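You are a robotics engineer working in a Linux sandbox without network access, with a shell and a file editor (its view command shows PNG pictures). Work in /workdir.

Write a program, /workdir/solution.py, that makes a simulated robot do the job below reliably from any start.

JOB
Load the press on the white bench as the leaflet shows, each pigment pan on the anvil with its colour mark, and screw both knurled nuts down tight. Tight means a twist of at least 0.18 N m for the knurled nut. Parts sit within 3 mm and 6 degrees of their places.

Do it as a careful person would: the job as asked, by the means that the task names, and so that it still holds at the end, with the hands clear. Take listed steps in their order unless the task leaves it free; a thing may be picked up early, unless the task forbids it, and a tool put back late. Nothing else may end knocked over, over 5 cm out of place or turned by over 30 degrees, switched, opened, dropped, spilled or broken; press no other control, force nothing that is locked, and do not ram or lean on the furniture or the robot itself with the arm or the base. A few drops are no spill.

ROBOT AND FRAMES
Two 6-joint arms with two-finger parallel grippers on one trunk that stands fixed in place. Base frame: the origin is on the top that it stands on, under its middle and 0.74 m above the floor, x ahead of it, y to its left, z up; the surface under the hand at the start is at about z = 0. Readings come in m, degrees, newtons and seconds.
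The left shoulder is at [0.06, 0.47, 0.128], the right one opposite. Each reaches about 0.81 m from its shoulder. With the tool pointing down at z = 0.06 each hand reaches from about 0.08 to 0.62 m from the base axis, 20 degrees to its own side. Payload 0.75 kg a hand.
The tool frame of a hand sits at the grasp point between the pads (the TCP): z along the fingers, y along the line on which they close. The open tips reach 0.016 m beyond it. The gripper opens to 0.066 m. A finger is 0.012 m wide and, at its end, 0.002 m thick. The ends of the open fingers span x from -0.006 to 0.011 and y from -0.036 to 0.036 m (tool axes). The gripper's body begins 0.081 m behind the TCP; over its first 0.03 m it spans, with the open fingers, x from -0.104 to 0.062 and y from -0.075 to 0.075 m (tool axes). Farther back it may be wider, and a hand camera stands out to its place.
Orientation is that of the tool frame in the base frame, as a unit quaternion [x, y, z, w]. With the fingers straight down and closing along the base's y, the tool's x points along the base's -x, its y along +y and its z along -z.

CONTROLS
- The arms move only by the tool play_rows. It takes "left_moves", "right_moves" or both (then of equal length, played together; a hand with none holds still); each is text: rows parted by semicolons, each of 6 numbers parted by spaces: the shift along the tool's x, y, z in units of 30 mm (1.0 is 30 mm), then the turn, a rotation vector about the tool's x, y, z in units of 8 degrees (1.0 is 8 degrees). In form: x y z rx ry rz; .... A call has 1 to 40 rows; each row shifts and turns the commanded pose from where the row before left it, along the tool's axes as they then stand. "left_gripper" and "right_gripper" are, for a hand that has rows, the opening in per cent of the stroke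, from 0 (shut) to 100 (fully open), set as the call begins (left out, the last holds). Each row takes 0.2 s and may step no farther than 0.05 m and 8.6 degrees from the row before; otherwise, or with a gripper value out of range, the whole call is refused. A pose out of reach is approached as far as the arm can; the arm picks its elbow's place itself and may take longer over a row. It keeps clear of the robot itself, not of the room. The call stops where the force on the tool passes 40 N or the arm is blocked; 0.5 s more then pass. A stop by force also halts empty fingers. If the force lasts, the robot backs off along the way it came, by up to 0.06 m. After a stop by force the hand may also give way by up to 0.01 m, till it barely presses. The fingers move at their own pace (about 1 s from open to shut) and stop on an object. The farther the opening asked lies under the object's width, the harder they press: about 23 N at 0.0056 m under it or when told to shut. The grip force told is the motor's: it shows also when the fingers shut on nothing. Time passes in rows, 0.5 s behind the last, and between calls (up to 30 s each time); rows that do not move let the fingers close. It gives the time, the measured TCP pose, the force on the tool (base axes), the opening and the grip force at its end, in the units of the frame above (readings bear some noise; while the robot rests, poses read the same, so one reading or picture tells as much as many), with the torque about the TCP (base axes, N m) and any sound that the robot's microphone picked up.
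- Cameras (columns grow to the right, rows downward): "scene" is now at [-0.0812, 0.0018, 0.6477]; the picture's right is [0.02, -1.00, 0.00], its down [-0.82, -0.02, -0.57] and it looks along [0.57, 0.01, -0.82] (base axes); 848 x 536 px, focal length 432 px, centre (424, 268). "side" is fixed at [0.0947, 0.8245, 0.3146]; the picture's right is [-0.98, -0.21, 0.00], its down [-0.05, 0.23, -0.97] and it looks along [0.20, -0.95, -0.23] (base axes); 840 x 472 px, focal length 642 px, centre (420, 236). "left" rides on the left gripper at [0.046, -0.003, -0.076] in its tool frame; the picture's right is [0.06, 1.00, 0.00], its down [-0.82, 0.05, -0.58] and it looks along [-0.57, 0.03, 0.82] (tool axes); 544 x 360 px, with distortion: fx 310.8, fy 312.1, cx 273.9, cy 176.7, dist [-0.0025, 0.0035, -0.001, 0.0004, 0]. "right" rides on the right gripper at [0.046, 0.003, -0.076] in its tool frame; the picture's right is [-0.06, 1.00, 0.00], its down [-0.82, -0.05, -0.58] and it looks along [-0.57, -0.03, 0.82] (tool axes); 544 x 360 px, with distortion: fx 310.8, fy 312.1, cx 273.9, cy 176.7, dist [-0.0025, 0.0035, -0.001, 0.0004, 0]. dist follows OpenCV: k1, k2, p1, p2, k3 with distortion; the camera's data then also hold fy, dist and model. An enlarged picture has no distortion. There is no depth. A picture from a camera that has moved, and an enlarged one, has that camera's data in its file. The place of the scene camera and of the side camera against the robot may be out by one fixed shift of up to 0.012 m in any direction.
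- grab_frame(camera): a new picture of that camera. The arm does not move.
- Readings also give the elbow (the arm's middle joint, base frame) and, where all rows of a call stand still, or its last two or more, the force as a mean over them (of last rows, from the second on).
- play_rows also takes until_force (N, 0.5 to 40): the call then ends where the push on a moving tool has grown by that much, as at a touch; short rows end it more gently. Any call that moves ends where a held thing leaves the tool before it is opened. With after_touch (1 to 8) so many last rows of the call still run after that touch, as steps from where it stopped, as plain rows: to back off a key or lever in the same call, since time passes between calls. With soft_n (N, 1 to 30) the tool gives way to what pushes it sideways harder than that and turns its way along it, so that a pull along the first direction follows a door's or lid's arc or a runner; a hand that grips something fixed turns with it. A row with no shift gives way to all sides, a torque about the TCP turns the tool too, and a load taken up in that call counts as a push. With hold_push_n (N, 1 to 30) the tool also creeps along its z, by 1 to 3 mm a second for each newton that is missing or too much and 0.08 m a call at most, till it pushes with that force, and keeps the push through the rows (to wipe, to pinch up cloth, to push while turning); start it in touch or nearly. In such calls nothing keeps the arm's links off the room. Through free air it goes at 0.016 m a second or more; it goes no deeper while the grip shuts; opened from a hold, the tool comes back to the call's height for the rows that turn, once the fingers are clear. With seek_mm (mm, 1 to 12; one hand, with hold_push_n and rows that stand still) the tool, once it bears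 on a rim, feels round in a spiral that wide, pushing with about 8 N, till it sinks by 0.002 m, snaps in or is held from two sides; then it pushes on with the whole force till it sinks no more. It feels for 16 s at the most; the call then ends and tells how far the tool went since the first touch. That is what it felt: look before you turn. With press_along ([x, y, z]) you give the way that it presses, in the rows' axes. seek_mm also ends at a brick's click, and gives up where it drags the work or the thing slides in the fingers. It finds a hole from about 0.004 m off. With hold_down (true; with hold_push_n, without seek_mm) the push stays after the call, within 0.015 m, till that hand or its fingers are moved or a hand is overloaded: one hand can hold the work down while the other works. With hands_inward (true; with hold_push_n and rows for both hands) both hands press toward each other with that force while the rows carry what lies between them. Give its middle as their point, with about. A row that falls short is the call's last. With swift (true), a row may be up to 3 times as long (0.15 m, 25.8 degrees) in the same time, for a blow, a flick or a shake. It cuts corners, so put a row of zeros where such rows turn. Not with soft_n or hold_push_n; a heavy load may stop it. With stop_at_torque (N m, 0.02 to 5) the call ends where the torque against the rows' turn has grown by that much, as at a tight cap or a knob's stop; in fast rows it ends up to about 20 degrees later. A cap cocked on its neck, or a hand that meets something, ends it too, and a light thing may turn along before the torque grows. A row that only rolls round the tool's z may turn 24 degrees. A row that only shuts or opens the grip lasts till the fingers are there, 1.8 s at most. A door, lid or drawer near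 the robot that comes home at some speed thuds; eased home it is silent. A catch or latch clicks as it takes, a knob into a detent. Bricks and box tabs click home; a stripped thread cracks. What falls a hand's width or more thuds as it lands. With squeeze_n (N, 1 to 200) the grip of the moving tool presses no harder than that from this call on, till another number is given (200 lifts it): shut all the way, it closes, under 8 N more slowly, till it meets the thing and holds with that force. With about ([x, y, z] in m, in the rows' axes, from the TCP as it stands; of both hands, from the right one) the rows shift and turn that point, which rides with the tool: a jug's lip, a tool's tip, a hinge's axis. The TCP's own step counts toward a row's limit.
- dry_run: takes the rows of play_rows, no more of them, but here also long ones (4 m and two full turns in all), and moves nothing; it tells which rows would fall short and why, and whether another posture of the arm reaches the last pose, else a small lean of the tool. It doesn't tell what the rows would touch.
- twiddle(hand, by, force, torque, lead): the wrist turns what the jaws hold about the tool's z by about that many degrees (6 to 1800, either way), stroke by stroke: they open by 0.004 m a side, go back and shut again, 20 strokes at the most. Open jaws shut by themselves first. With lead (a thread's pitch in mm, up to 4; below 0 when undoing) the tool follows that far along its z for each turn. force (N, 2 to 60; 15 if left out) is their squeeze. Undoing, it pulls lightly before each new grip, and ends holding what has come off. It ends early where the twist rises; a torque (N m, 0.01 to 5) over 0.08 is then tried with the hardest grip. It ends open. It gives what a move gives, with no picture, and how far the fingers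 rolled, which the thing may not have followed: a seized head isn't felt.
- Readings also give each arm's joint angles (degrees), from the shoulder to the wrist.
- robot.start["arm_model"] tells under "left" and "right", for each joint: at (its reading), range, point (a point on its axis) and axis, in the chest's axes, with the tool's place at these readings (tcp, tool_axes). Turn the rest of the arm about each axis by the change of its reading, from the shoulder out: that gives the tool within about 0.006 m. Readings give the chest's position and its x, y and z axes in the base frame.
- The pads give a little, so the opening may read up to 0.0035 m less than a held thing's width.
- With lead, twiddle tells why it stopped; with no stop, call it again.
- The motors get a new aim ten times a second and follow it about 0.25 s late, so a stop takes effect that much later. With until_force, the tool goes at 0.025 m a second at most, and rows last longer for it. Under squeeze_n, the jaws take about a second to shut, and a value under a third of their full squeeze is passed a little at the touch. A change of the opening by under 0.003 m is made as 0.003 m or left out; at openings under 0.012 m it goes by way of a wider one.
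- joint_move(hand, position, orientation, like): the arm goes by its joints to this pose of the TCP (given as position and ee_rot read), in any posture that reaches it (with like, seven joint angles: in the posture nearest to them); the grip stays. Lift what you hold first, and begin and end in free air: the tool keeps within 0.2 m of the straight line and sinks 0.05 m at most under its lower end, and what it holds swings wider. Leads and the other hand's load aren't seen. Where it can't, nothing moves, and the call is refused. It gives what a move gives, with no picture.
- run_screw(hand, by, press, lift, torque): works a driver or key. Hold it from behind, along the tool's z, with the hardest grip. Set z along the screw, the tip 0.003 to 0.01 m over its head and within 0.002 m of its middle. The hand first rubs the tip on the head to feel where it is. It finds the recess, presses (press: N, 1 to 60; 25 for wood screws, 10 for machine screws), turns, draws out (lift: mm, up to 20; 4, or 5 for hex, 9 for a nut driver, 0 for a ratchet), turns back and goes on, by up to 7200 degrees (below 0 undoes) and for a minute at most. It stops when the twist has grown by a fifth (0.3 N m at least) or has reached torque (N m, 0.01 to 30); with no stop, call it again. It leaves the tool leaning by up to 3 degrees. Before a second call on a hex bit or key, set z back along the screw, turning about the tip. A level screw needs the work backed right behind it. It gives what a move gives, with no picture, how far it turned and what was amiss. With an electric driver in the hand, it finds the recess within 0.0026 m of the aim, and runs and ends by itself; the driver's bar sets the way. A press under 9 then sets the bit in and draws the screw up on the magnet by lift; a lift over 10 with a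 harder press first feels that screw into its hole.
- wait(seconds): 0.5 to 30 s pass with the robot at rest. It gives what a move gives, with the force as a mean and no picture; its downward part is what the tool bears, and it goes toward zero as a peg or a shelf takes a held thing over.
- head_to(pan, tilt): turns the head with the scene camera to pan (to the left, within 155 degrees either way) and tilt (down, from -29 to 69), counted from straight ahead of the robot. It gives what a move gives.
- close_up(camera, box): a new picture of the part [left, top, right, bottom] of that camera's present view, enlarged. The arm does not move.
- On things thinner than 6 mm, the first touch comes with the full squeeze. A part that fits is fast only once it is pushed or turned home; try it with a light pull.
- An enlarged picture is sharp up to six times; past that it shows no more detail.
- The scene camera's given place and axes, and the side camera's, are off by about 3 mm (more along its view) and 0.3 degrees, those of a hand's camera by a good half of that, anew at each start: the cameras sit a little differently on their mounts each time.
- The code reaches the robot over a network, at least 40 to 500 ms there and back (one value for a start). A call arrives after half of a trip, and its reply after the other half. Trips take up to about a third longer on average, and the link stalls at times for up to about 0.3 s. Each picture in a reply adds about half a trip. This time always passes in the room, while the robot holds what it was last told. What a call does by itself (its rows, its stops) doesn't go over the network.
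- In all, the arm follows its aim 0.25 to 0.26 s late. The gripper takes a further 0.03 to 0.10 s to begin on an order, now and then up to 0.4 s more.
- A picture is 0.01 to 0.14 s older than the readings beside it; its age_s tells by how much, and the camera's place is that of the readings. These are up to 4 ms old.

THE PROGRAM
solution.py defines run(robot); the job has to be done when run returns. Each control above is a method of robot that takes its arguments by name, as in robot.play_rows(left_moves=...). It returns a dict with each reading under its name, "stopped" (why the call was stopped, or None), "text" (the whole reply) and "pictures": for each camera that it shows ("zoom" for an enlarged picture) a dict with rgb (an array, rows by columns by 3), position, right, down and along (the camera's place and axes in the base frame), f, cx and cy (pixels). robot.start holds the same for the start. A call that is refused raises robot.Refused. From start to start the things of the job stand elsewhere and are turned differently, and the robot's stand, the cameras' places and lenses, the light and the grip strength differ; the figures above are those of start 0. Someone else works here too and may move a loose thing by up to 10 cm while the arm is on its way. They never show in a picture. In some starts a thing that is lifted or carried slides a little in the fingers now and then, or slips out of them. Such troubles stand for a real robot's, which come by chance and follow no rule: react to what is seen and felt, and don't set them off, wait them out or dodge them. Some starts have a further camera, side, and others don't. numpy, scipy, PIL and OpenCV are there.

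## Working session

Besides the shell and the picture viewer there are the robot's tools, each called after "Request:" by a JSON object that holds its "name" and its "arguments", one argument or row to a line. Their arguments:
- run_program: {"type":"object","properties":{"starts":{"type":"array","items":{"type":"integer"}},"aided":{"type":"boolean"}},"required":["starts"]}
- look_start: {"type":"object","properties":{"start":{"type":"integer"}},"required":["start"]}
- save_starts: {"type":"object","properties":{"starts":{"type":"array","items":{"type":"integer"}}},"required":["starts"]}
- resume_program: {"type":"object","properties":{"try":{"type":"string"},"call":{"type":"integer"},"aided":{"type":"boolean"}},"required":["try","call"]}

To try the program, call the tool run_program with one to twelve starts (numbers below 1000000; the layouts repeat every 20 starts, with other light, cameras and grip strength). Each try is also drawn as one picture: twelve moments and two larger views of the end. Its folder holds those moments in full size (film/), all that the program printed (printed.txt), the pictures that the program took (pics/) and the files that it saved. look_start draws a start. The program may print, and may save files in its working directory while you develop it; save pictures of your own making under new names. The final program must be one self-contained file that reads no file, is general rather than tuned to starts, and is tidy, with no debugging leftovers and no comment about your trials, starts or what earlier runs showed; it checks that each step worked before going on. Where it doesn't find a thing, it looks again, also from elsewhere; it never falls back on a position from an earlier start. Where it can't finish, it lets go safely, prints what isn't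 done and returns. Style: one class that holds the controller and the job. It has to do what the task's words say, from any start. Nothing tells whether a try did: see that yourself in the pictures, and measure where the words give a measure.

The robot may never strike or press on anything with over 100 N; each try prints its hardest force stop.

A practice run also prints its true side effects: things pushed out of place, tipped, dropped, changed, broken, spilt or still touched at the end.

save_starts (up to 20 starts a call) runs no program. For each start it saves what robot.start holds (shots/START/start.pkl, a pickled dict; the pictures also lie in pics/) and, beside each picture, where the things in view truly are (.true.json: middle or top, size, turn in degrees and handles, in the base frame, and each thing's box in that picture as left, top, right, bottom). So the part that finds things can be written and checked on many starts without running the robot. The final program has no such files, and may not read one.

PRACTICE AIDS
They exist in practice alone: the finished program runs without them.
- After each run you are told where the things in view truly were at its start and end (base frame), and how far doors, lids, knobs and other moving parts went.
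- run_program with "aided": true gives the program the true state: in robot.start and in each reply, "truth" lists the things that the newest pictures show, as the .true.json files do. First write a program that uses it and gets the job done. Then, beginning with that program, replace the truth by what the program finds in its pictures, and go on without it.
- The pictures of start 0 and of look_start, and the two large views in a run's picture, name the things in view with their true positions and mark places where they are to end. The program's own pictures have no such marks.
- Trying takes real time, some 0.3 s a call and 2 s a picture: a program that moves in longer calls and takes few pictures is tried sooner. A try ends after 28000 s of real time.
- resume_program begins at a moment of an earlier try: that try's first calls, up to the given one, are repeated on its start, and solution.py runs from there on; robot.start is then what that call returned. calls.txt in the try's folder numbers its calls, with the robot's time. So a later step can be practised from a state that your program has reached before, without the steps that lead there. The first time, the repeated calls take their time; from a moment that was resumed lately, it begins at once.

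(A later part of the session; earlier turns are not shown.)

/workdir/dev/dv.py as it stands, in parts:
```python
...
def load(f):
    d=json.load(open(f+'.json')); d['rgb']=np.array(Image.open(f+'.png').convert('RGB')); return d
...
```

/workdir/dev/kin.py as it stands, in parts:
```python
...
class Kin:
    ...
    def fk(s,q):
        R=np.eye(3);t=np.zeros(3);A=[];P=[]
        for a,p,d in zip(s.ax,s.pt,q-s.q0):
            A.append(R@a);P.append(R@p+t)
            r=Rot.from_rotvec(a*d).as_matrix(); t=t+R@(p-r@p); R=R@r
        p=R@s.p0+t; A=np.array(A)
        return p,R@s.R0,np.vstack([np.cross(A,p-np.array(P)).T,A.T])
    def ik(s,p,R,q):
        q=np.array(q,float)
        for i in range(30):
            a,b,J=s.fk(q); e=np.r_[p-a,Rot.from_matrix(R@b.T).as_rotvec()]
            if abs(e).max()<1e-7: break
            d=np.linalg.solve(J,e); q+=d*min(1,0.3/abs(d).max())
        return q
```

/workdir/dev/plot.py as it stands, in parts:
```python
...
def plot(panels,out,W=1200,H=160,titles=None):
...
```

```bash
cd /workdir/dev; cat base.py kin.py dv.py plot.py mont.py; cat ../solution.py | tail -80
```

```text
import numpy as np, pickle, time
from scipy.spatial.transform import Rotation as Rot
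np.set_printoptions(precision=4, suppress=True, linewidth=200)
def down(yaw):
    return Rot.from_euler('z', yaw, degrees=True).as_matrix() @ np.diag([-1.,1,-1])
class B:
    def __init__(s, robot):
        s.r=robot; s.last=robot.start; s.cmd={h:s.pose(h) for h in ('left','right')}; s.log=[]
    def pose(s,h):
        return np.array(s.last[h+'_position']), Rot.from_quat(s.last[h+'_ee_rot']).as_matrix()
    def rows(s,h,p,R,n=None,step=0.03):
        p0,R0=s.cmd[h]; rv=Rot.from_matrix(R0.T@R).as_rotvec()
        if n is None: n=int(max(1,np.ceil(np.linalg.norm(p-p0)/step),np.ceil(np.degrees(np.linalg.norm(rv))/8)))
        out=[];Rk=R0
        for k in range(n):
            out.append(np.r_[Rk.T@(p-p0)/n/0.03, np.degrees(rv)/n/8]); Rk=Rk@Rot.from_rotvec(rv/n).as_matrix()
        return out
    def go(s,h,p,R=None,grip=None,n=None,step=0.03,hold=0,**kw):
        p=np.array(p,float); R=s.cmd[h][1] if R is None else R
        rows=s.rows(h,p,R,n,step)+[np.zeros(6)]*hold
        a={h+'_moves':';'.join(' '.join('%.5f'%v for v in r) for r in rows)}
        if grip is not None: a[h+'_gripper']=grip
        s.last=s.r.play_rows(**a,**kw); s.cmd[h]=(p,R)
        s.log.append({k:v for k,v in s.last.items() if k!='pictures'}|{'cmd':(h,p,R)})
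        return s.last
    def show(s,h,tag=''):
        p,R=s.pose(h); c,Rc=s.cmd[h]
        print(tag,'t%.1f'%s.last['time_s'],'p',p*1000,'err',(p-c)*1000,'rot',np.round(Rot.from_matrix(R@Rc.T).as_rotvec(degrees=True),2),'F',s.last[h+'_force'],s.last[h+'_grip_width'],s.last['stopped'] or '')
import numpy as np
from scipy.spatial.transform import Rotation as Rot
class Kin:
    def __init__(s,m,chest):
        k=[i for i,(a,b) in enumerate(m['range']) if b>a]
        s.k=k; s.q0=np.radians(np.array(m['at'])[k]); s.pt=np.array(m['point'])[k]+chest
        ax=np.array(m['axis'])[k]; s.ax=ax/np.linalg.norm(ax,axis=1)[:,None]
        s.p0=np.array(m['tcp'])+chest; s.R0=Rot.from_matrix(np.array(m['tool_axes']).T).as_matrix()
    def fk(s,q):
        R=np.eye(3);t=np.zeros(3);A=[];P=[]
        for a,p,d in zip(s.ax,s.pt,q-s.q0):
            A.append(R@a);P.append(R@p+t)
            r=Rot.from_rotvec(a*d).as_matrix(); t=t+R@(p-r@p); R=R@r
        p=R@s.p0+t; A=np.array(A)
        return p,R@s.R0,np.vstack([np.cross(A,p-np.array(P)).T,A.T])
    def ik(s,p,R,q):
        q=np.array(q,float)
        for i in range(30):
            a,b,J=s.fk(q); e=np.r_[p-a,Rot.from_matrix(R@b.T).as_rotvec()]
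            if abs(e).max()<1e-7: break
            d=np.linalg.solve(J,e); q+=d*min(1,0.3/abs(d).max())
        return q
import os,json,pickle,glob,sys,time
D=os.path.dirname(os.path.abspath(__file__))
exec(''.join(open(f).read() for f in sorted(glob.glob(D+'/p[0-9]_*.py'))))
from PIL import Image
np.set_printoptions(precision=2, suppress=True, linewidth=200)
def load(f):
    d=json.load(open(f+'.json')); d['rgb']=np.array(Image.open(f+'.png').convert('RGB')); return d
def draw(v,items,sc=1,text=''):
    im=v.rgb.astype(np.uint8).copy(); edge=v.free-cv2.erode(v.free,np.ones((3,3))); im[edge>0]=(255,0,0)
    im=cv2.resize(im,None,fx=sc,fy=sc,interpolation=cv2.INTER_CUBIC if sc>1 else cv2.INTER_AREA)
    for k,(body,pose,covers) in enumerate(items):
        for u in (traced(v,body,pose,covers).pixels+.5)*sc-.5: cv2.circle(im,(int(u[0]*16),int(u[1]*16)),12,[(0,255,255),(255,255,0),(0,255,0)][k%3],-1,cv2.LINE_AA,4)
    cv2.putText(im,text,(3,14),0,0.45,(255,255,0),1)
    return im
def tile(ims,cols,out):
    H=max(i.shape[0] for i in ims);W=max(i.shape[1] for i in ims); m=np.zeros((H*((len(ims)+cols-1)//cols),W*cols,3),np.uint8)
    for k,i in enumerate(ims): m[H*(k//cols):H*(k//cols)+i.shape[0],W*(k%cols):W*(k%cols)+i.shape[1]]=i
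    Image.fromarray(m).save(out)
def dg(s): return np.r_[s[:3],np.degrees(s[3:])]
import cv2, numpy as np
COL=[(200,0,0),(0,0,220),(0,150,0),(160,0,160),(0,140,200),(90,90,90)]
def plot(panels,out,W=1200,H=160,titles=None):
    im=np.full((H*len(panels),W,3),255,np.uint8)
    for k,ser in enumerate(panels):
        ser=[(np.arange(len(s)),np.array(s,float)) if not isinstance(s,tuple) else (np.array(s[0],float),np.array(s[1],float)) for s in ser]
        lo=min(np.nanmin(s[1]) for s in ser);hi=max(np.nanmax(s[1]) for s in ser)+1e-9
        x0=min(s[0].min() for s in ser);x1=max(s[0].max() for s in ser)+1e-9
        for t in np.linspace(lo,hi,5):
            y=int(k*H+H-10-(t-lo)/(hi-lo)*(H-20)); cv2.line(im,(60,y),(W,y),(220,220,220)); cv2.putText(im,'%.2f'%t,(2,y+4),0,0.4,(0,0,0))
        for j,(x,y) in enumerate(ser):
            P=np.c_[65+(x-x0)/(x1-x0)*(W-75),k*H+H-10-(y-lo)/(hi-lo)*(H-20)]; P=P[np.isfinite(P).all(1)].astype(int)
            if (np.diff(x)>=0).all(): cv2.polylines(im,[P],False,COL[j%6],1,cv2.LINE_AA)
            for p in P: cv2.circle(im,tuple(p),2,COL[j%6],-1)
        if titles: cv2.putText(im,str(titles[k])+' x:%.2f..%.2f'%(x0,x1),(70,k*H+20),0,0.45,(0,0,0))
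    cv2.imwrite(out,im)
import sys
from PIL import Image, ImageDraw
def mont(files,out,cols=3,w=None):
    ims=[Image.open(f).convert('RGB') for f in files]
    if w: ims=[i.resize((w,int(i.height*w/i.width))) for i in ims]
    W=max(i.width for i in ims);H=max(i.height for i in ims)
    m=Image.new('RGB',(W*min(cols,len(ims)),H*((len(ims)+cols-1)//cols)))
    for k,i in enumerate(ims):
        ImageDraw.Draw(i).text((3,3),files[k].split('/')[-1],fill=(255,255,0))
        m.paste(i,(W*(k%cols),H*(k//cols)))
    m.save(out)
if __name__=='__main__':
    mont(sys.argv[4:],sys.argv[1],int(sys.argv[2]),int(sys.argv[3]) or None)
import numpy as np, pickle, time
from scipy.spatial.transform import Rotation as Rot
np.set_printoptions(precision=4, suppress=True, linewidth=200)
def down(yaw):
    return Rot.from_euler('z', yaw, degrees=True).as_matrix() @ np.diag([-1.,1,-1])
class B:
    def __init__(s, robot):
        s.r=robot; s.last=robot.start; s.cmd={h:s.pose(h) for h in ('left','right')}; s.log=[]
    def pose(s,h):
        return np.array(s.last[h+'_position']), Rot.from_quat(s.last[h+'_ee_rot']).as_matrix()
    def rows(s,h,p,R,n=None,step=0.03):
        p0,R0=s.cmd[h]; rv=Rot.from_matrix(R0.T@R).as_rotvec()
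        if n is None: n=int(max(1,np.ceil(np.linalg.norm(p-p0)/step),np.ceil(np.degrees(np.linalg.norm(rv))/8)))
        out=[];Rk=R0
        for k in range(n):
            out.append(np.r_[Rk.T@(p-p0)/n/0.03, np.degrees(rv)/n/8]); Rk=Rk@Rot.from_rotvec(rv/n).as_matrix()
        return out
    def go(s,h,p,R=None,grip=None,n=None,step=0.03,hold=0,**kw):
        p=np.array(p,float); R=s.cmd[h][1] if R is None else R
        rows=s.rows(h,p,R,n,step)+[np.zeros(6)]*hold
        a={h+'_moves':';'.join(' '.join('%.5f'%v for v in r) for r in rows)}
        if grip is not None: a[h+'_gripper']=grip
        s.last=s.r.play_rows(**a,**kw); s.cmd[h]=(p,R)
        s.log.append({k:v for k,v in s.last.items() if k!='pictures'}|{'cmd':(h,p,R)})
        return s.last
    def show(s,h,tag=''):
        p,R=s.pose(h); c,Rc=s.cmd[h]
        print(tag,'t%.1f'%s.last['time_s'],'p',p*1000,'err',(p-c)*1000,'rot',np.round(Rot.from_matrix(R@Rc.T).as_rotvec(degrees=True),2),'F',s.last[h+'_force'],s.last[h+'_grip_width'],s.last['stopped'] or '')
import numpy as np
from scipy.spatial.transform import Rotation as Rot
class Kin:
    def __init__(s,m,chest):
        k=[i for i,(a,b) in enumerate(m['range']) if b>a]
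        s.k=k; s.q0=np.radians(np.array(m['at'])[k]); s.pt=np.array(m['point'])[k]+chest
        ax=np.array(m['axis'])[k]; s.ax=ax/np.linalg.norm(ax,axis=1)[:,None]
        s.p0=np.array(m['tcp'])+chest; s.R0=Rot.from_matrix(np.array(m['tool_axes']).T).as_matrix()
    def fk(s,q):
        R=np.eye(3);t=np.zeros(3);A=[];P=[]
        for a,p,d in zip(s.ax,s.pt,q-s.q0):
            A.append(R@a);P.append(R@p+t)
            r=Rot.from_rotvec(a*d).as_matrix(); t=t+R@(p-r@p); R=R@r
        p=R@s.p0+t; A=np.array(A)
        return p,R@s.R0,np.vstack([np.cross(A,p-np.array(P)).T,A.T])
    def ik(s,p,R,q):
        q=np.array(q,float)
        for i in range(30):
            a,b,J=s.fk(q); e=np.r_[p-a,Rot.from_matrix(R@b.T).as_rotvec()]
            if abs(e).max()<1e-7: break
            d=np.linalg.solve(J,e); q+=d*min(1,0.3/abs(d).max())
        return q
def run(robot):
    b=B(robot); rng=np.random.default_rng(0)
    b.go('right',[0.25,-0.3,0.2],down(0)); h='left'
    K=Kin(robot.start['arm_model'][h],np.array([0,0,.128]))
    for P in ([0.27,0.0,0.13],[0.28,0.25,0.09]):
        b.go(h,[P[0],P[1],0.13],down(0),hold=2);b.go(h,P,down(0),hold=2)
        q0=K.ik(*b.cmd[h],np.radians(np.array(b.last[h+'_joint angles'])[K.k]))
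        for j in (1,2,4,0):
            q=q0.copy()
            for d in ([-1]*10+[1]*20+[-1]*10 if j in (1,2) else [-1]*5+[1]*10+[-1]*5):
                q[j]+=np.radians((0.25 if j in (1,2) else 0.15)*d); p,R,_=K.fk(q); b.go(h,p,R); b.log[-1]['j']=j
    pickle.dump((b.log,[],{k:v for k,v in robot.start.items() if k!='pictures'}),open('log.pkl','wb'))
```

View /workdir/start0/pics/000_scene.png

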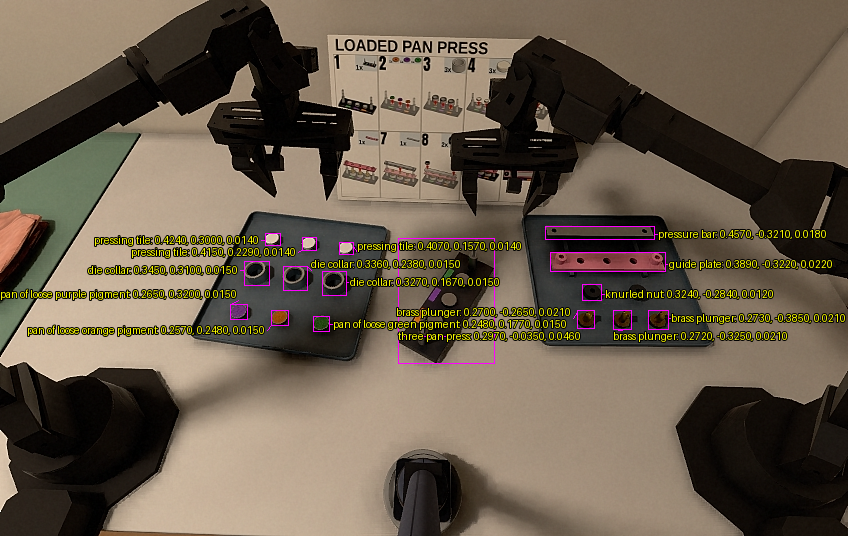

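```bash
cd /workdir; ls runs/00*/pics | head -60; cat shots/0/pics/000_scene.true.json | python3 -c "
import json,sys
d=json.load(sys.stdin)
for t in (d if isinstance(d,list) else d.get('things',d)): print(t)
"; python3 -c "
import pickle
s=pickle.load(open('shots/0/start.pkl','rb'))
print(s.keys()); print(s['arm_model']); print(s['text'])"
```

```text
runs/002_start0/pics:
000_left.json
000_left.png
000_right.json
000_right.png
000_scene.json
000_scene.png
000_side.json
000_side.png
002_zoom.json
002_zoom.png
003_zoom.json
003_zoom.png
004_zoom.json
004_zoom.png
005_zoom.json
005_zoom.png
006_zoom.json
006_zoom.png
007_zoom.json
007_zoom.png
008_zoom.json
008_zoom.png
009_zoom.json
009_zoom.png

runs/003_start0/pics:
000_left.json
000_left.png
000_right.json
000_right.png
000_scene.json
000_scene.png
000_side.json
000_side.png
005_right.json
005_right.png
006_zoom.json
006_zoom.png
009_left.json
009_left.png
010_zoom.json
010_zoom.png
014_left.json
014_left.png
016_left.json
016_left.png
018_left.json
018_left.png
019_zoom.json
019_zoom.png
020_zoom.json
020_zoom.png
021_zoom.json
021_zoom.png
108_left.json
108_left.png

runs/004_start0/pics:
000_left.json
{'name': 'three pan press', 'centre': [0.297, -0.035, 0.046], 'size': [0.21, 0.072, 0.092], 'yaw': 151.0, 'tilt': 0, 'foot_top_z': [0.0, 0.092], 'box': [398, 238, 494, 363]}
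{'name': 'pan of loose green pigment', 'centre': [0.248, 0.177, 0.015], 'size': [0.026, 0.026, 0.004], 'yaw': -97.0, 'tilt': 0, 'foot_top_z': [0.013, 0.017], 'box': [313, 316, 329, 331]}
{'name': 'die collar', 'centre': [0.345, 0.31, 0.015], 'size': [0.038, 0.038, 0.022], 'yaw': -97.0, 'tilt': 0, 'foot_top_z': [0.004, 0.026], 'box': [244, 261, 269, 285]}
{'name': 'pressing tile', 'centre': [0.424, 0.3, 0.014], 'size': [0.025, 0.025, 0.007], 'yaw': -97.0, 'tilt': 0, 'foot_top_z': [0.01, 0.017], 'box': [265, 233, 280, 245]}
{'name': 'brass plunger', 'centre': [0.27, -0.265, 0.021], 'size': [0.025, 0.025, 0.033], 'yaw': -89.0, 'tilt': 0, 'foot_top_z': [0.004, 0.037], 'box': [577, 310, 594, 328]}
{'name': 'pan of loose purple pigment', 'centre': [0.265, 0.32, 0.015], 'size': [0.026, 0.026, 0.004], 'yaw': -97.0, 'tilt': 0, 'foot_top_z': [0.013, 0.017], 'box': [230, 304, 247, 319]}
{'name': 'die collar', 'centre': [0.336, 0.238, 0.015], 'size': [0.038, 0.038, 0.022], 'yaw': -97.0, 'tilt': 0, 'foot_top_z': [0.004, 0.026], 'box': [283, 266, 307, 290]}
{'name': 'pressing tile', 'centre': [0.415, 0.229, 0.014], 'size': [0.025, 0.025, 0.007], 'yaw': -97.0, 'tilt': 0, 'foot_top_z': [0.01, 0.017], 'box': [302, 237, 316, 250]}
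{'name': 'brass plunger', 'centre': [0.272, -0.325, 0.021], 'size': [0.025, 0.025, 0.033], 'yaw': -89.0, 'tilt': 0, 'foot_top_z': [0.004, 0.037], 'box': [613, 310, 631, 329]}
{'name': 'pan of loose orange pigment', 'centre': [0.257, 0.248, 0.015], 'size': [0.026, 0.026, 0.004], 'yaw': -97.0, 'tilt': 0, 'foot_top_z': [0.013, 0.017], 'box': [271, 310, 288, 325]}
{'name': 'die collar', 'centre': [0.327, 0.167, 0.015], 'size': [0.038, 0.038, 0.022], 'yaw': -97.0, 'tilt': 0, 'foot_top_z': [0.004, 0.026], 'box': [322, 271, 346, 295]}
{'name': 'pressing tile', 'centre': [0.407, 0.157, 0.014], 'size': [0.025, 0.025, 0.007], 'yaw': -97.0, 'tilt': 0, 'foot_top_z': [0.01, 0.017], 'box': [339, 242, 353, 254]}
{'name': 'brass plunger', 'centre': [0.273, -0.385, 0.021], 'size': [0.025, 0.025, 0.033], 'yaw': -89.0, 'tilt': 0, 'foot_top_z': [0.004, 0.037], 'box': [648, 310, 668, 329]}
{'name': 'guide plate', 'centre': [0.389, -0.322, 0.022], 'size': [0.2, 0.036, 0.018], 'yaw': -89.0, 'tilt': 0, 'foot_top_z': [0.013, 0.031], 'box': [550, 252, 665, 271]}
{'name': 'pressure bar', 'centre': [0.457, -0.321, 0.018], 'size': [0.2, 0.024, 0.01], 'yaw': -89.0, 'tilt': 0, 'foot_top_z': [0.013, 0.023], 'box': [545, 226, 654, 239]}
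{'name': 'knurled nut', 'centre': [0.324, -0.284, 0.012], 'size': [0.029, 0.029, 0.015], 'yaw': -89.0, 'tilt': 0, 'foot_top_z': [0.004, 0.019], 'box': [582, 284, 601, 300]}
dict_keys(['stopped', 'text', 'time_s', 'left_position', 'left_ee_rot', 'left_force', 'left_ft_torque', 'left_grip_width', 'left_gripper_force', 'left_joint angles', 'left_elbow', 'right_position', 'right_ee_rot', 'right_force', 'right_ft_torque', 'right_grip_width', 'right_gripper_force', 'right_joint angles', 'right_elbow', 'chest position', 'chest axes', 'head pan, tilt', 'pictures', 'arm_model'])
{'left': {'at': [50.38, 7.93, 0.0, 72.39, -0.01, 100.53, 50.16], 'range': [[-175.0, 175.0], [-104.0, 70.0], [0.0, 0.0], [2.0, 178.0], [-175.0, 175.0], [-105.0, 126.0], [-175.0, 175.0]], 'point': [[0.06, 0.47, -0.048], [0.06, 0.47, 0.0], [0.06, 0.47, 0.0], [0.124, 0.3927, 0.289], [0.2497, 0.2408, 0.3226], [0.3126, 0.1649, 0.3394], [0.3116, 0.1661, 0.2347]], 'axis': [[0.0, 0.0, -1.0], [0.7703, 0.6377, 0.0], [0.0, 0.0, 0.0], [0.7703, 0.6377, 0.0], [-0.6286, 0.7593, -0.1682], [0.7703, 0.6377, 0.0002], [0.0093, -0.0115, 0.9999]], 'slides': [False, False, False, False, False, False, False], 'tcp': [0.3108, 0.1672, 0.1397], 'tool_axes': [[-1.0, 0.003, 0.0085], [0.0031, 0.9999, 0.0115], [-0.0085, 0.0115, -0.9999]]}, 'right': {'at': [53.1, 21.93, 0.0, 61.94, 0.01, 96.99, 52.89], 'range': [[-175.0, 175.0], [-104.0, 70.0], [0.0, 0.0], [2.0, 178.0], [-175.0, 175.0], [-105.0, 126.0], [-175.0, 175.0]], 'point': [[0.06, -0.47, -0.048], [0.06, -0.47, 0.0], [0.06, -0.47, 0.0], [0.1604, -0.3362, 0.2561], [0.2798, -0.1772, 0.2774], [0.3395, -0.0977, 0.2881], [0.3386, -0.0989, 0.1834]], 'axis': [[0.0, 0.0, 1.0], [-0.7997, 0.6004, 0.0], [0.0, 0.0, 0.0], [-0.7997, 0.6004, 0.0], [0.597, 0.7951, 0.1068], [-0.7997, 0.6004, 0.0002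], [-0.0093, -0.0119, -0.9999]], 'slides': [False, False, False, False, False, False, False], 'tcp': [0.3378, -0.1001, 0.0884], 'tool_axes': [[-1.0, -0.0029, 0.0085], [-0.003, 0.9999, -0.0119], [-0.0085, -0.0119, -0.9999]]}}
time_s: 0.0
left_position: [0.3108, 0.1674, 0.2678]
left_ee_rot: [0.001, 1.0, 0.006, -0.004]
left_force: [-0.6, 0.6, 0.8]
left_ft_torque: [0.05, 0.01, -0.06]
left_grip_width: 0.066
left_gripper_force: 0.0
left_joint angles: [50.4, 7.9, 0.0, 72.4, 0.0, 100.5, 50.2]
left_elbow: [0.1242, 0.393, 0.417]
right_position: [0.3378, -0.1001, 0.2164]
right_ee_rot: [-0.002, 1.0, -0.006, -0.004]
right_force: [-0.6, -0.2, -1.0]
right_ft_torque: [-0.01, -0.01, 0.01]
right_grip_width: 0.066
right_gripper_force: 0.0
right_joint angles: [53.1, 21.9, 0.0, 61.9, 0.0, 97.0, 52.9]
right_elbow: [0.161, -0.3359, 0.384]
chest position: [-0.0001, -0.0, 0.128]
chest axes: [[1.0, 0.0004, 0.0], [-0.0004, 1.0, 0.0], [0.0, 0.0, 1.0]]
head pan, tilt: [1.3, 55.1]
```

```bash
cd /workdir; ls runs/004_start0/pics runs/005_start5/pics | tr '\n' ' '; python3 dev/mont.py /tmp/a.png 2 848 runs/002_start0/pics/00[2-7]_zoom.png; python3 dev/mont.py /tmp/b.png 3 544 runs/003_start0/pics/0{05_right,06_zoom,09_left,10_zoom,14_left,16_left,18_left,19_zoom,21_zoom}.png
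```

```text
runs/004_start0/pics: 000_left.json 000_left.png 000_right.json 000_right.png 000_scene.json 000_scene.png 000_side.json 000_side.png 001_zoom.json 001_zoom.png 002_zoom.json 002_zoom.png 003_zoom.json 003_zoom.png 004_zoom.json 004_zoom.png 005_zoom.json 005_zoom.png 006_zoom.json 006_zoom.png 011_left.json 011_left.png 012_zoom.json 012_zoom.png 013_zoom.json 013_zoom.png 015_left.json 015_left.png 016_zoom.json 016_zoom.png 018_zoom.json 018_zoom.png 020_left.json 020_left.png 021_zoom.json 021_zoom.png 022_zoom.json 022_zoom.png 024_left.json 024_left.png 025_zoom.json 025_zoom.png 027_zoom.json 027_zoom.png 032_left.json 032_left.png 033_zoom.json 033_zoom.png 035_left.json 035_left.png 036_zoom.json 036_zoom.png 039_left.json 039_left.png 040_zoom.json 040_zoom.png 043_right.json 043_right.png 044_zoom.json 044_zoom.png 047_right.json 047_right.png 048_zoom.json 048_zoom.png 050_right.json 050_right.png 051_zoom.json 051_zoom.png 053_right.json 053_right.png 054_zoom.json 054_zoom.png 057_right.json 057_right.png 058_zoom.json 058_zoom.png 060_right.json 060_right.png 065_left.json 065_left.png 066_zoom.json 066_zoom.png 068_left.json 068_left.png 069_zoom.json 069_zoom.png  runs/005_start5/pics: 000_left.json 000_left.png 000_right.json 000_right.png 000_scene.json 000_scene.png 000_side.json 000_side.png 006_left.json 006_left.png 008_left.json 008_left.png 010_left.json 010_left.png 013_left.json 013_left.png 015_left.json 015_left.png 017_left.json 017_left.png 019_left.json 019_left.png 022_left.json 022_left.png 024_left.json 024_left.png 026_left.json 026_left.png 028_left.json 028_left.png 031_left.json 031_left.png 033_left.json 033_left.png 035_left.json 035_left.png 038_left.json 038_left.png 040_left.json 040_left.png 043_left.json 043_left.png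 045_left.json 045_left.png 048_left.json 048_left.png 050_left.json 050_left.png 052_left.json 052_left.png 055_left.json 055_left.png 057_left.json 057_left.png 060_left.json 060_left.png 335_right.json 335_right.png 337_right.json 337_right.png 339_right.json 339_right.png 341_right.json 341_right.png 343_right.json 343_right.png 345_right.json 345_right.png 347_right.json 347_right.png 349_right.json 349_right.png 351_right.json 351_right.png 354_right.json 354_right.png 356_right.json 356_right.png 358_right.json 358_right.png 360_right.json 360_right.png 362_right.json 362_right.png 364_right.json 364_right.png 366_right.json 366_right.png 368_right.json 368_right.png 371_right.json 371_right.png 373_right.json 373_right.png 375_right.json 375_right.png 377_right.json 377_right.png 379_right.json 379_right.png 381_right.json 381_right.png 384_right.json 384_right.png 
```

View /tmp/a.png

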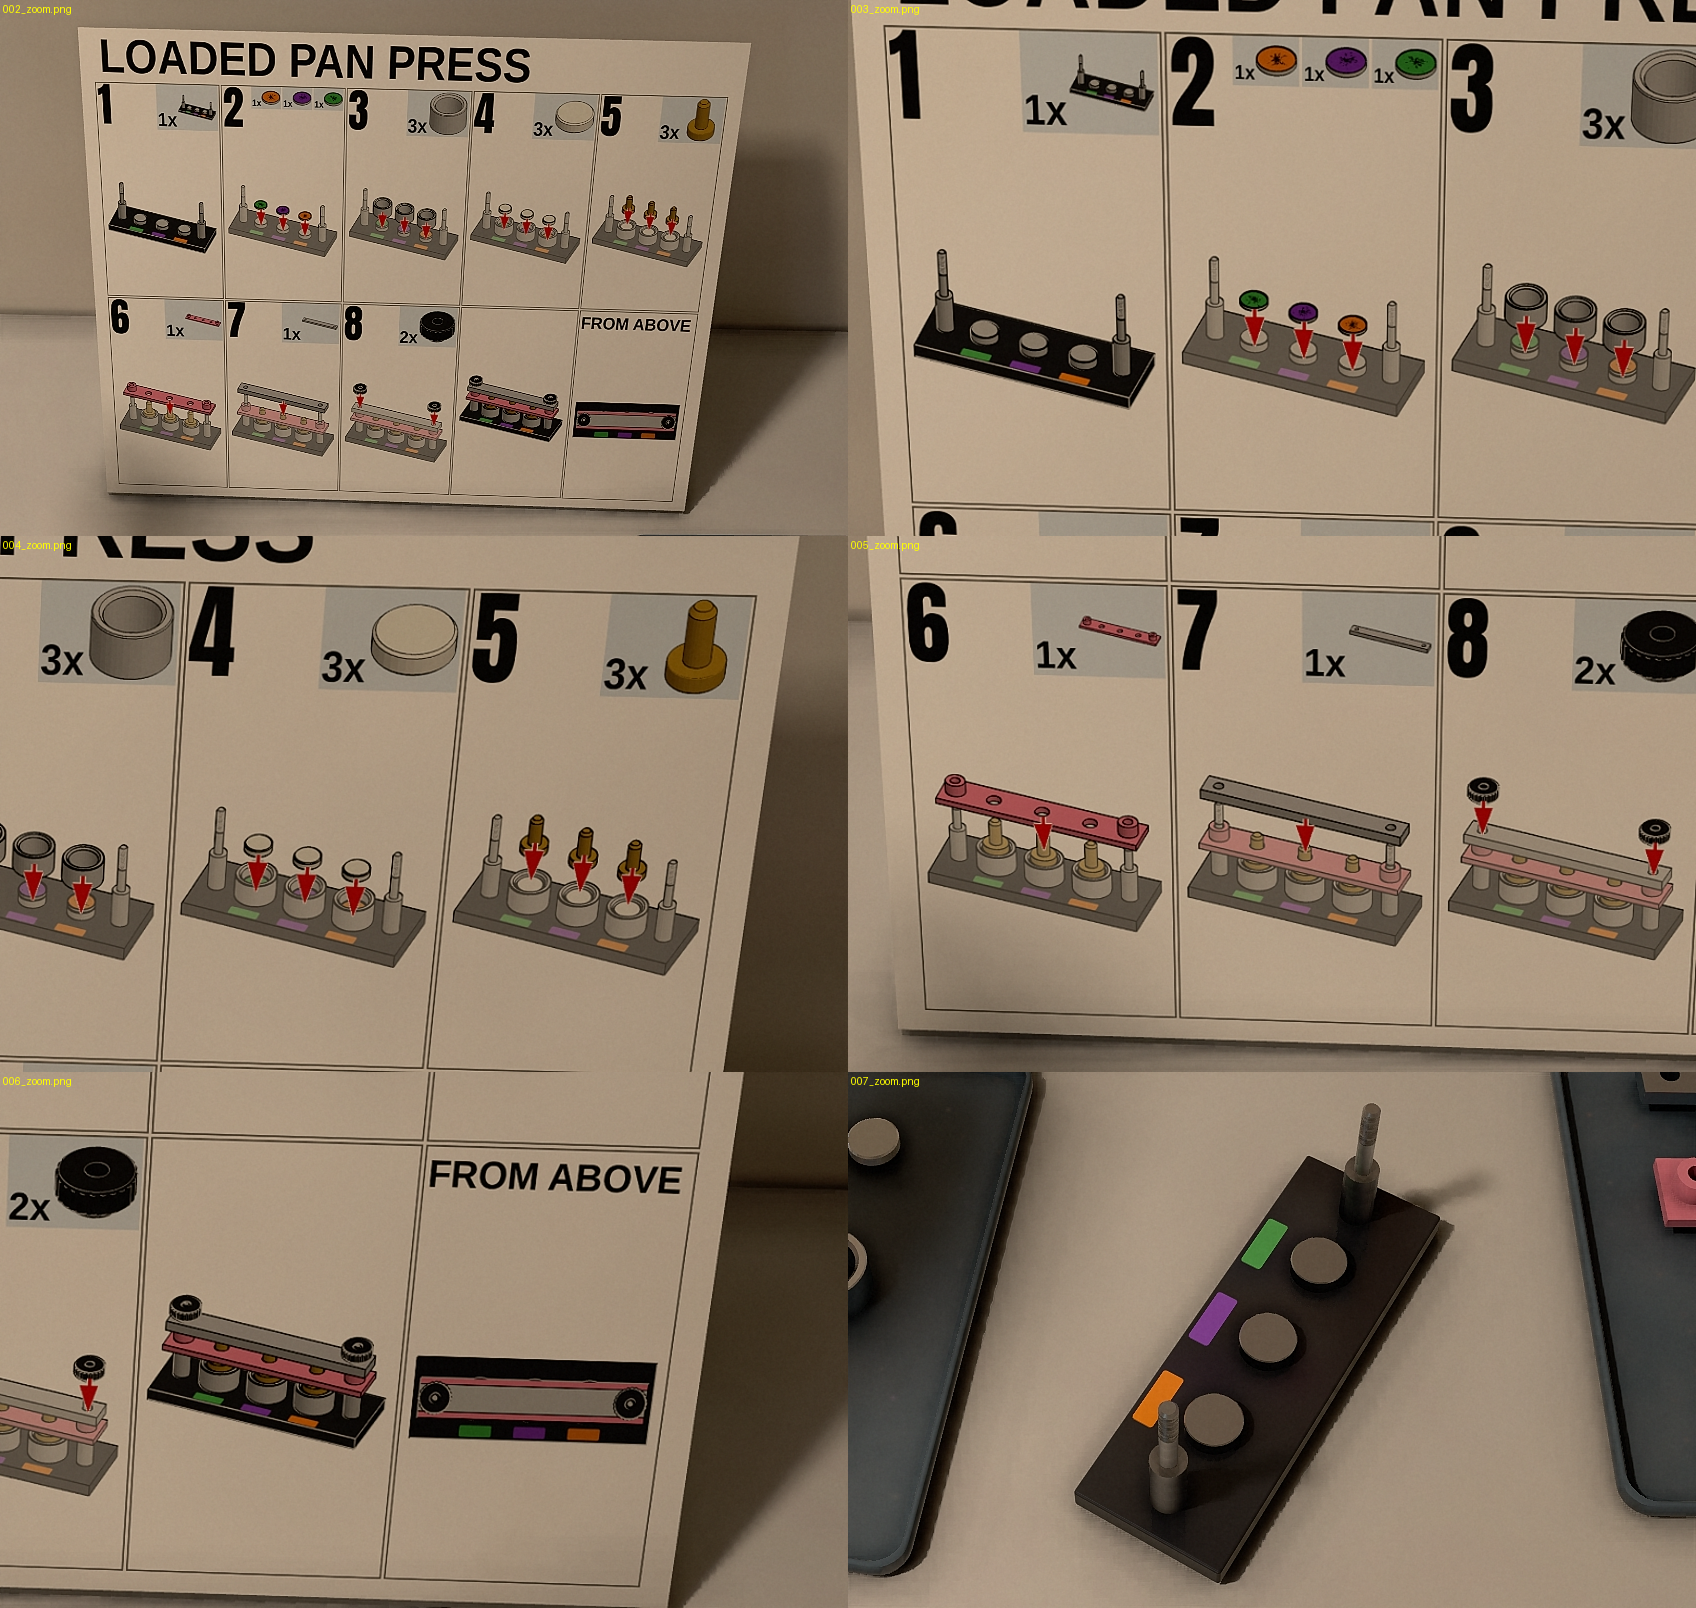

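View /tmp/b.png

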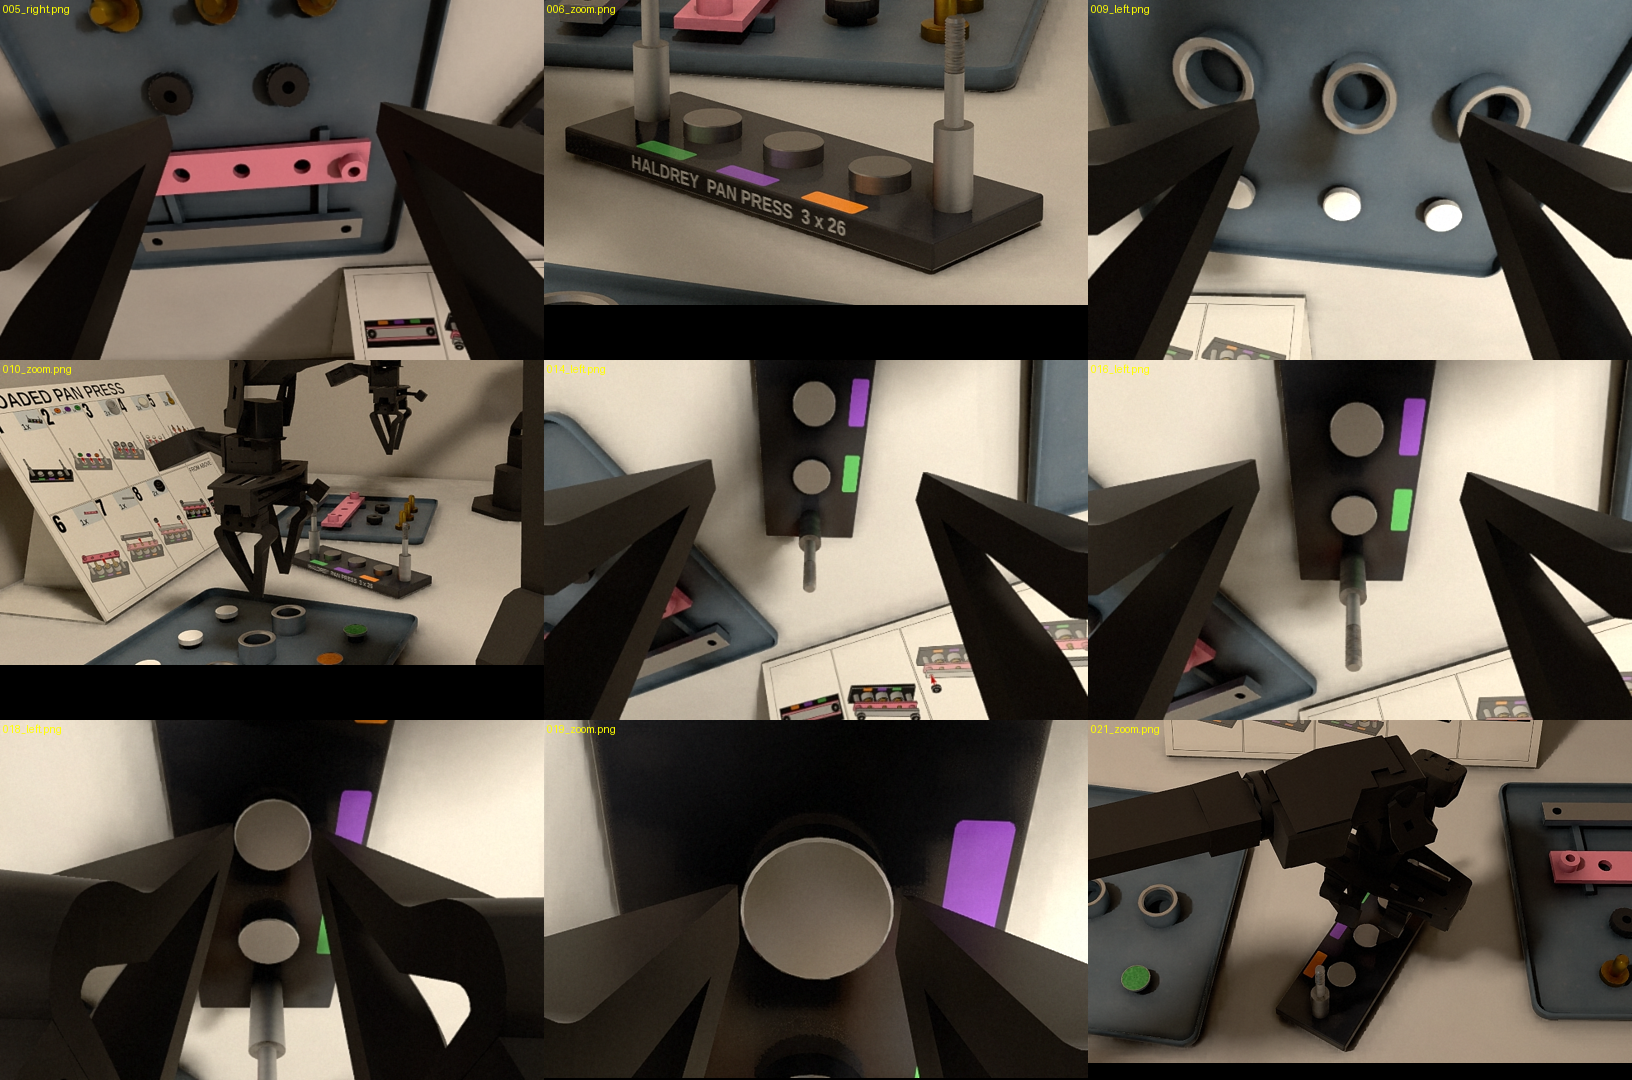

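```bash
cd /workdir; cat dev/an2.py; cd dev && python3 an2.py; ls /tmp/*.png; python3 - <<'E'
import pickle
log,_,st=pickle.load(open('/workdir/runs/006_start5/log.pkl','rb'))
print(log[5]['text']); print({k:v for k,v in log[5].items() if k not in('text',)})
E
```

```text
import sys; sys.path.insert(0,'/workdir/dev')
from kin import *; import pickle
from plot import plot
np.set_printoptions(precision=2, suppress=True, linewidth=200)
L,shots,s=pickle.load(open(sys.argv[1]+'/log.pkl','rb'))
K=Kin(s['arm_model']['left'],np.array([0,0,.128]))
Q=[];C=[]
for l in L:
    if 'j' not in l: continue
    qr=np.radians(np.array(l['left_joint angles'])[K.k])
    q=K.ik(np.array(l['left_position']),Rot.from_quat(l['left_ee_rot']).as_matrix(),qr); c=K.ik(*l['cmd'][1:],qr)
    Q.append(np.degrees(q+qr)/2);C.append(np.degrees(c))
Q=np.array(Q);C=np.array(C)
for a in (slice(0,120),slice(120,240)): Q[a]-=C[a][-1]; C[a]-=C[a][-1].copy()
plot([[C[:,i],Q[:,i],(C-Q)[:,i]] for i in (1,2,4,0)],"/tmp/a.png",W=1500,H=240)
/tmp/a.png
/tmp/b.png
/tmp/m0.png
/tmp/m12.png
/tmp/m14.png
/tmp/m16.png
/tmp/m4.png
/tmp/m8.png
time_s: 9.2
left_position: [0.2701, -0.0003, 0.1289]
left_ee_rot: [-0.001, 1.0, 0.003, 0.002]
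left_force: [3.0, -7.2, 1.5]
left_ft_torque: [0.34, 0.06, 0.02]
left_grip_width: 0.066
left_gripper_force: 0.1
left_joint angles: [66.1, 33.8, 0.0, 59.1, -0.3, 87.4, 66.1]
left_elbow: [0.1481, 0.2721, 0.3442]
right_position: [0.2495, -0.2983, 0.2004]
right_ee_rot: [-0.002, 1.0, 0.003, 0.001]
right_force: [4.4, 4.9, 0.5]
right_ft_torque: [-0.09, 0.02, 0.01]
right_grip_width: 0.066
right_gripper_force: 0.0
right_joint angles: [42.0, -19.4, 0.0, 115.3, 0.2, 83.9, 41.8]
right_elbow: [0.0279, -0.4988, 0.4311]
left joints allow a turn about the tool's z of: [240.0, -110.0]
chest position: [0.0, 0.0, 0.1279]
chest axes: [[1.0, 0.0, 0.0], [0.0, 1.0, 0.0], [0.0, 0.0, 1.0]]
head pan, tilt: [4.5, 61.1]
{'stopped': None, 'time_s': 9.2, 'left_position': [0.2701, -0.0003, 0.1289], 'left_ee_rot': [-0.001, 1.0, 0.003, 0.002], 'left_force': [3.0, -7.2, 1.5], 'left_ft_torque': [0.34, 0.06, 0.02], 'left_grip_width': 0.066, 'left_gripper_force': 0.1, 'left_joint angles': [66.1, 33.8, 0.0, 59.1, -0.3, 87.4, 66.1], 'left_elbow': [0.1481, 0.2721, 0.3442], 'right_position': [0.2495, -0.2983, 0.2004], 'right_ee_rot': [-0.002, 1.0, 0.003, 0.001], 'right_force': [4.4, 4.9, 0.5], 'right_ft_torque': [-0.09, 0.02, 0.01], 'right_grip_width': 0.066, 'right_gripper_force': 0.0, 'right_joint angles': [42.0, -19.4, 0.0, 115.3, 0.2, 83.9, 41.8], 'right_elbow': [0.0279, -0.4988, 0.4311], "left joints allow a turn about the tool's z of": [240.0, -110.0], 'chest position': [0.0, 0.0, 0.1279], 'chest axes': [[1.0, 0.0, 0.0], [0.0, 1.0, 0.0], [0.0, 0.0, 1.0]], 'head pan, tilt': [4.5, 61.1], 'cmd': ('left', array([2.69971321e-01, 6.41643853e-05, 1.36738110e-01]), array([[-9.99985735e-01,  3.19165702e-05,  5.34124925e-03],
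       [-3.19154523e-05,  9.99928593e-01, -1.19502545e-02],
       [-5.34124926e-03, -1.19502545e-02, -9.99914328e-01]])), 'j': 1}Traceback (most recent call last):
  File "/workdir/dev/an2.py", line 5, in <module>
    L,shots,s=pickle.load(open(sys.argv[1]+'/log.pkl','rb'))
                               ~~~~~~~~^^^
IndexError: list index out of range
```

```bash
cd /workdir/dev && python3 an2.py ../runs/006_start5
```

```text
(no output)
```

View /tmp/a.png

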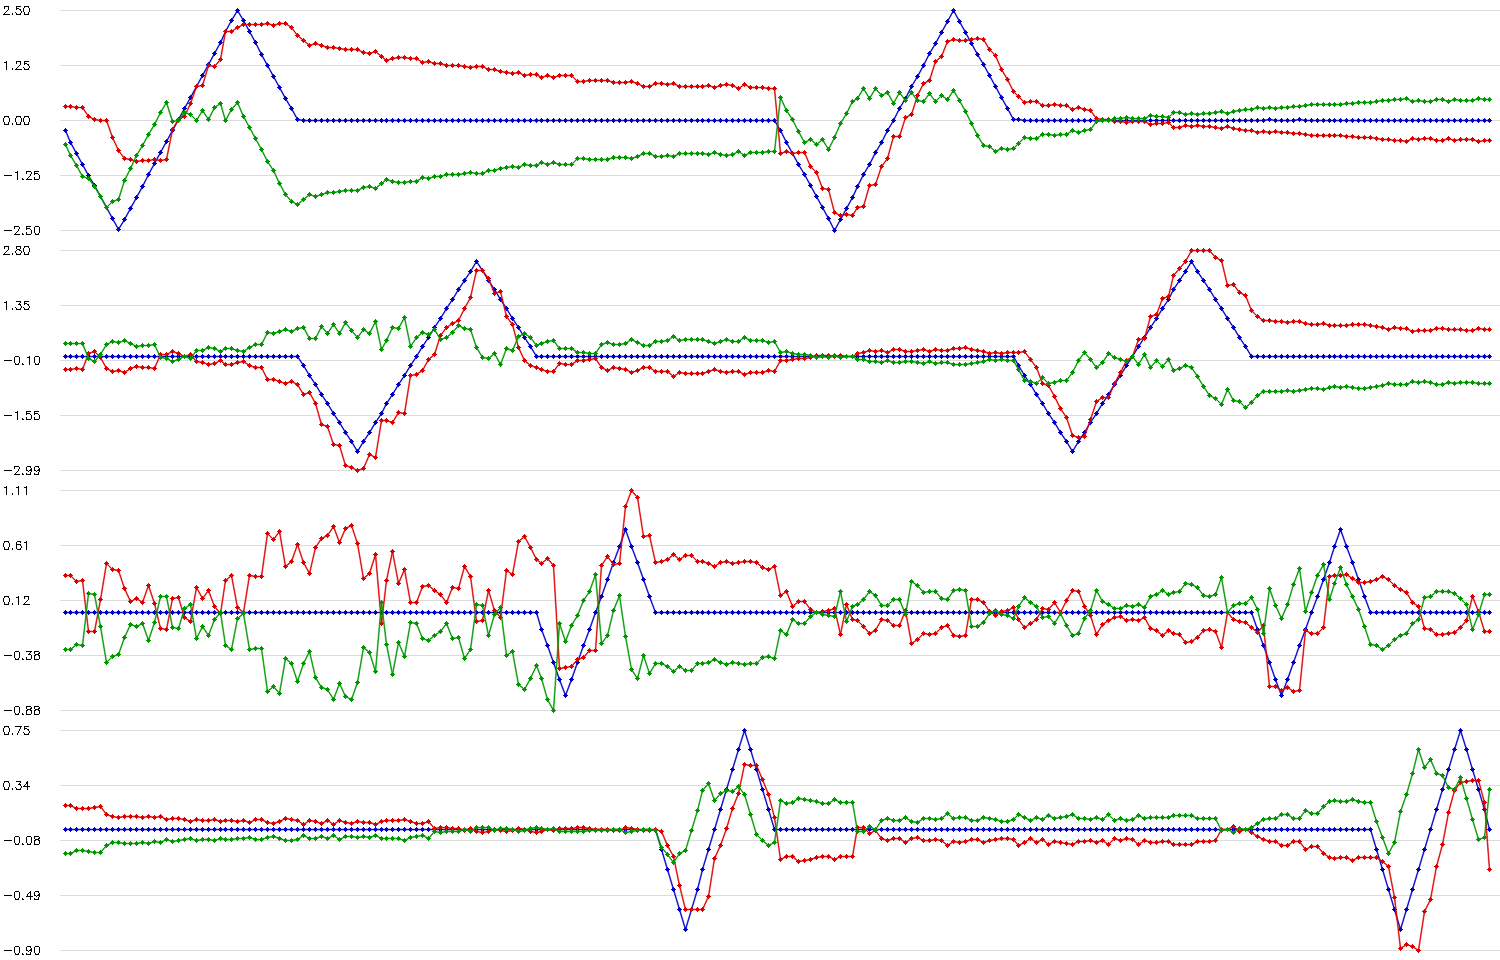

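```bash
cd /workdir/dev && cat > an3.py <<'E'
import sys; sys.path.insert(0,'/workdir/dev')
from kin import *; import pickle
from plot import plot
np.set_printoptions(precision=2, suppress=True, linewidth=200)
L,shots,s=pickle.load(open(sys.argv[1]+'/log.pkl','rb'))
K=Kin(s['arm_model']['left'],np.array([0,0,.128]))
Q=[];C=[];T=[]
for l in L:
    if 'j' not in l: continue
    qr=np.radians(np.array(l['left_joint angles'])[K.k])
    q=K.ik(np.array(l['left_position']),Rot.from_quat(l['left_ee_rot']).as_matrix(),qr); c=K.ik(*l['cmd'][1:],qr)
    J=K.fk(qr)[2]; T.append(J.T@np.r_[l['left_force'],l['left_ft_torque']])
    Q.append(np.degrees(q+qr)/2);C.append(np.degrees(c))
Q=np.array(Q);C=np.array(C);T=np.array(T)
kp=np.array([43,265,227,10.6,37.1,10.4])
plot([[(C-Q)[:,i],-np.degrees(T[:,i]/kp[i])] for i in range(6)],"/tmp/a.png",W=1500,H=170)
E
python3 an3.py ../runs/006_start5
```

```text
(no output)
```

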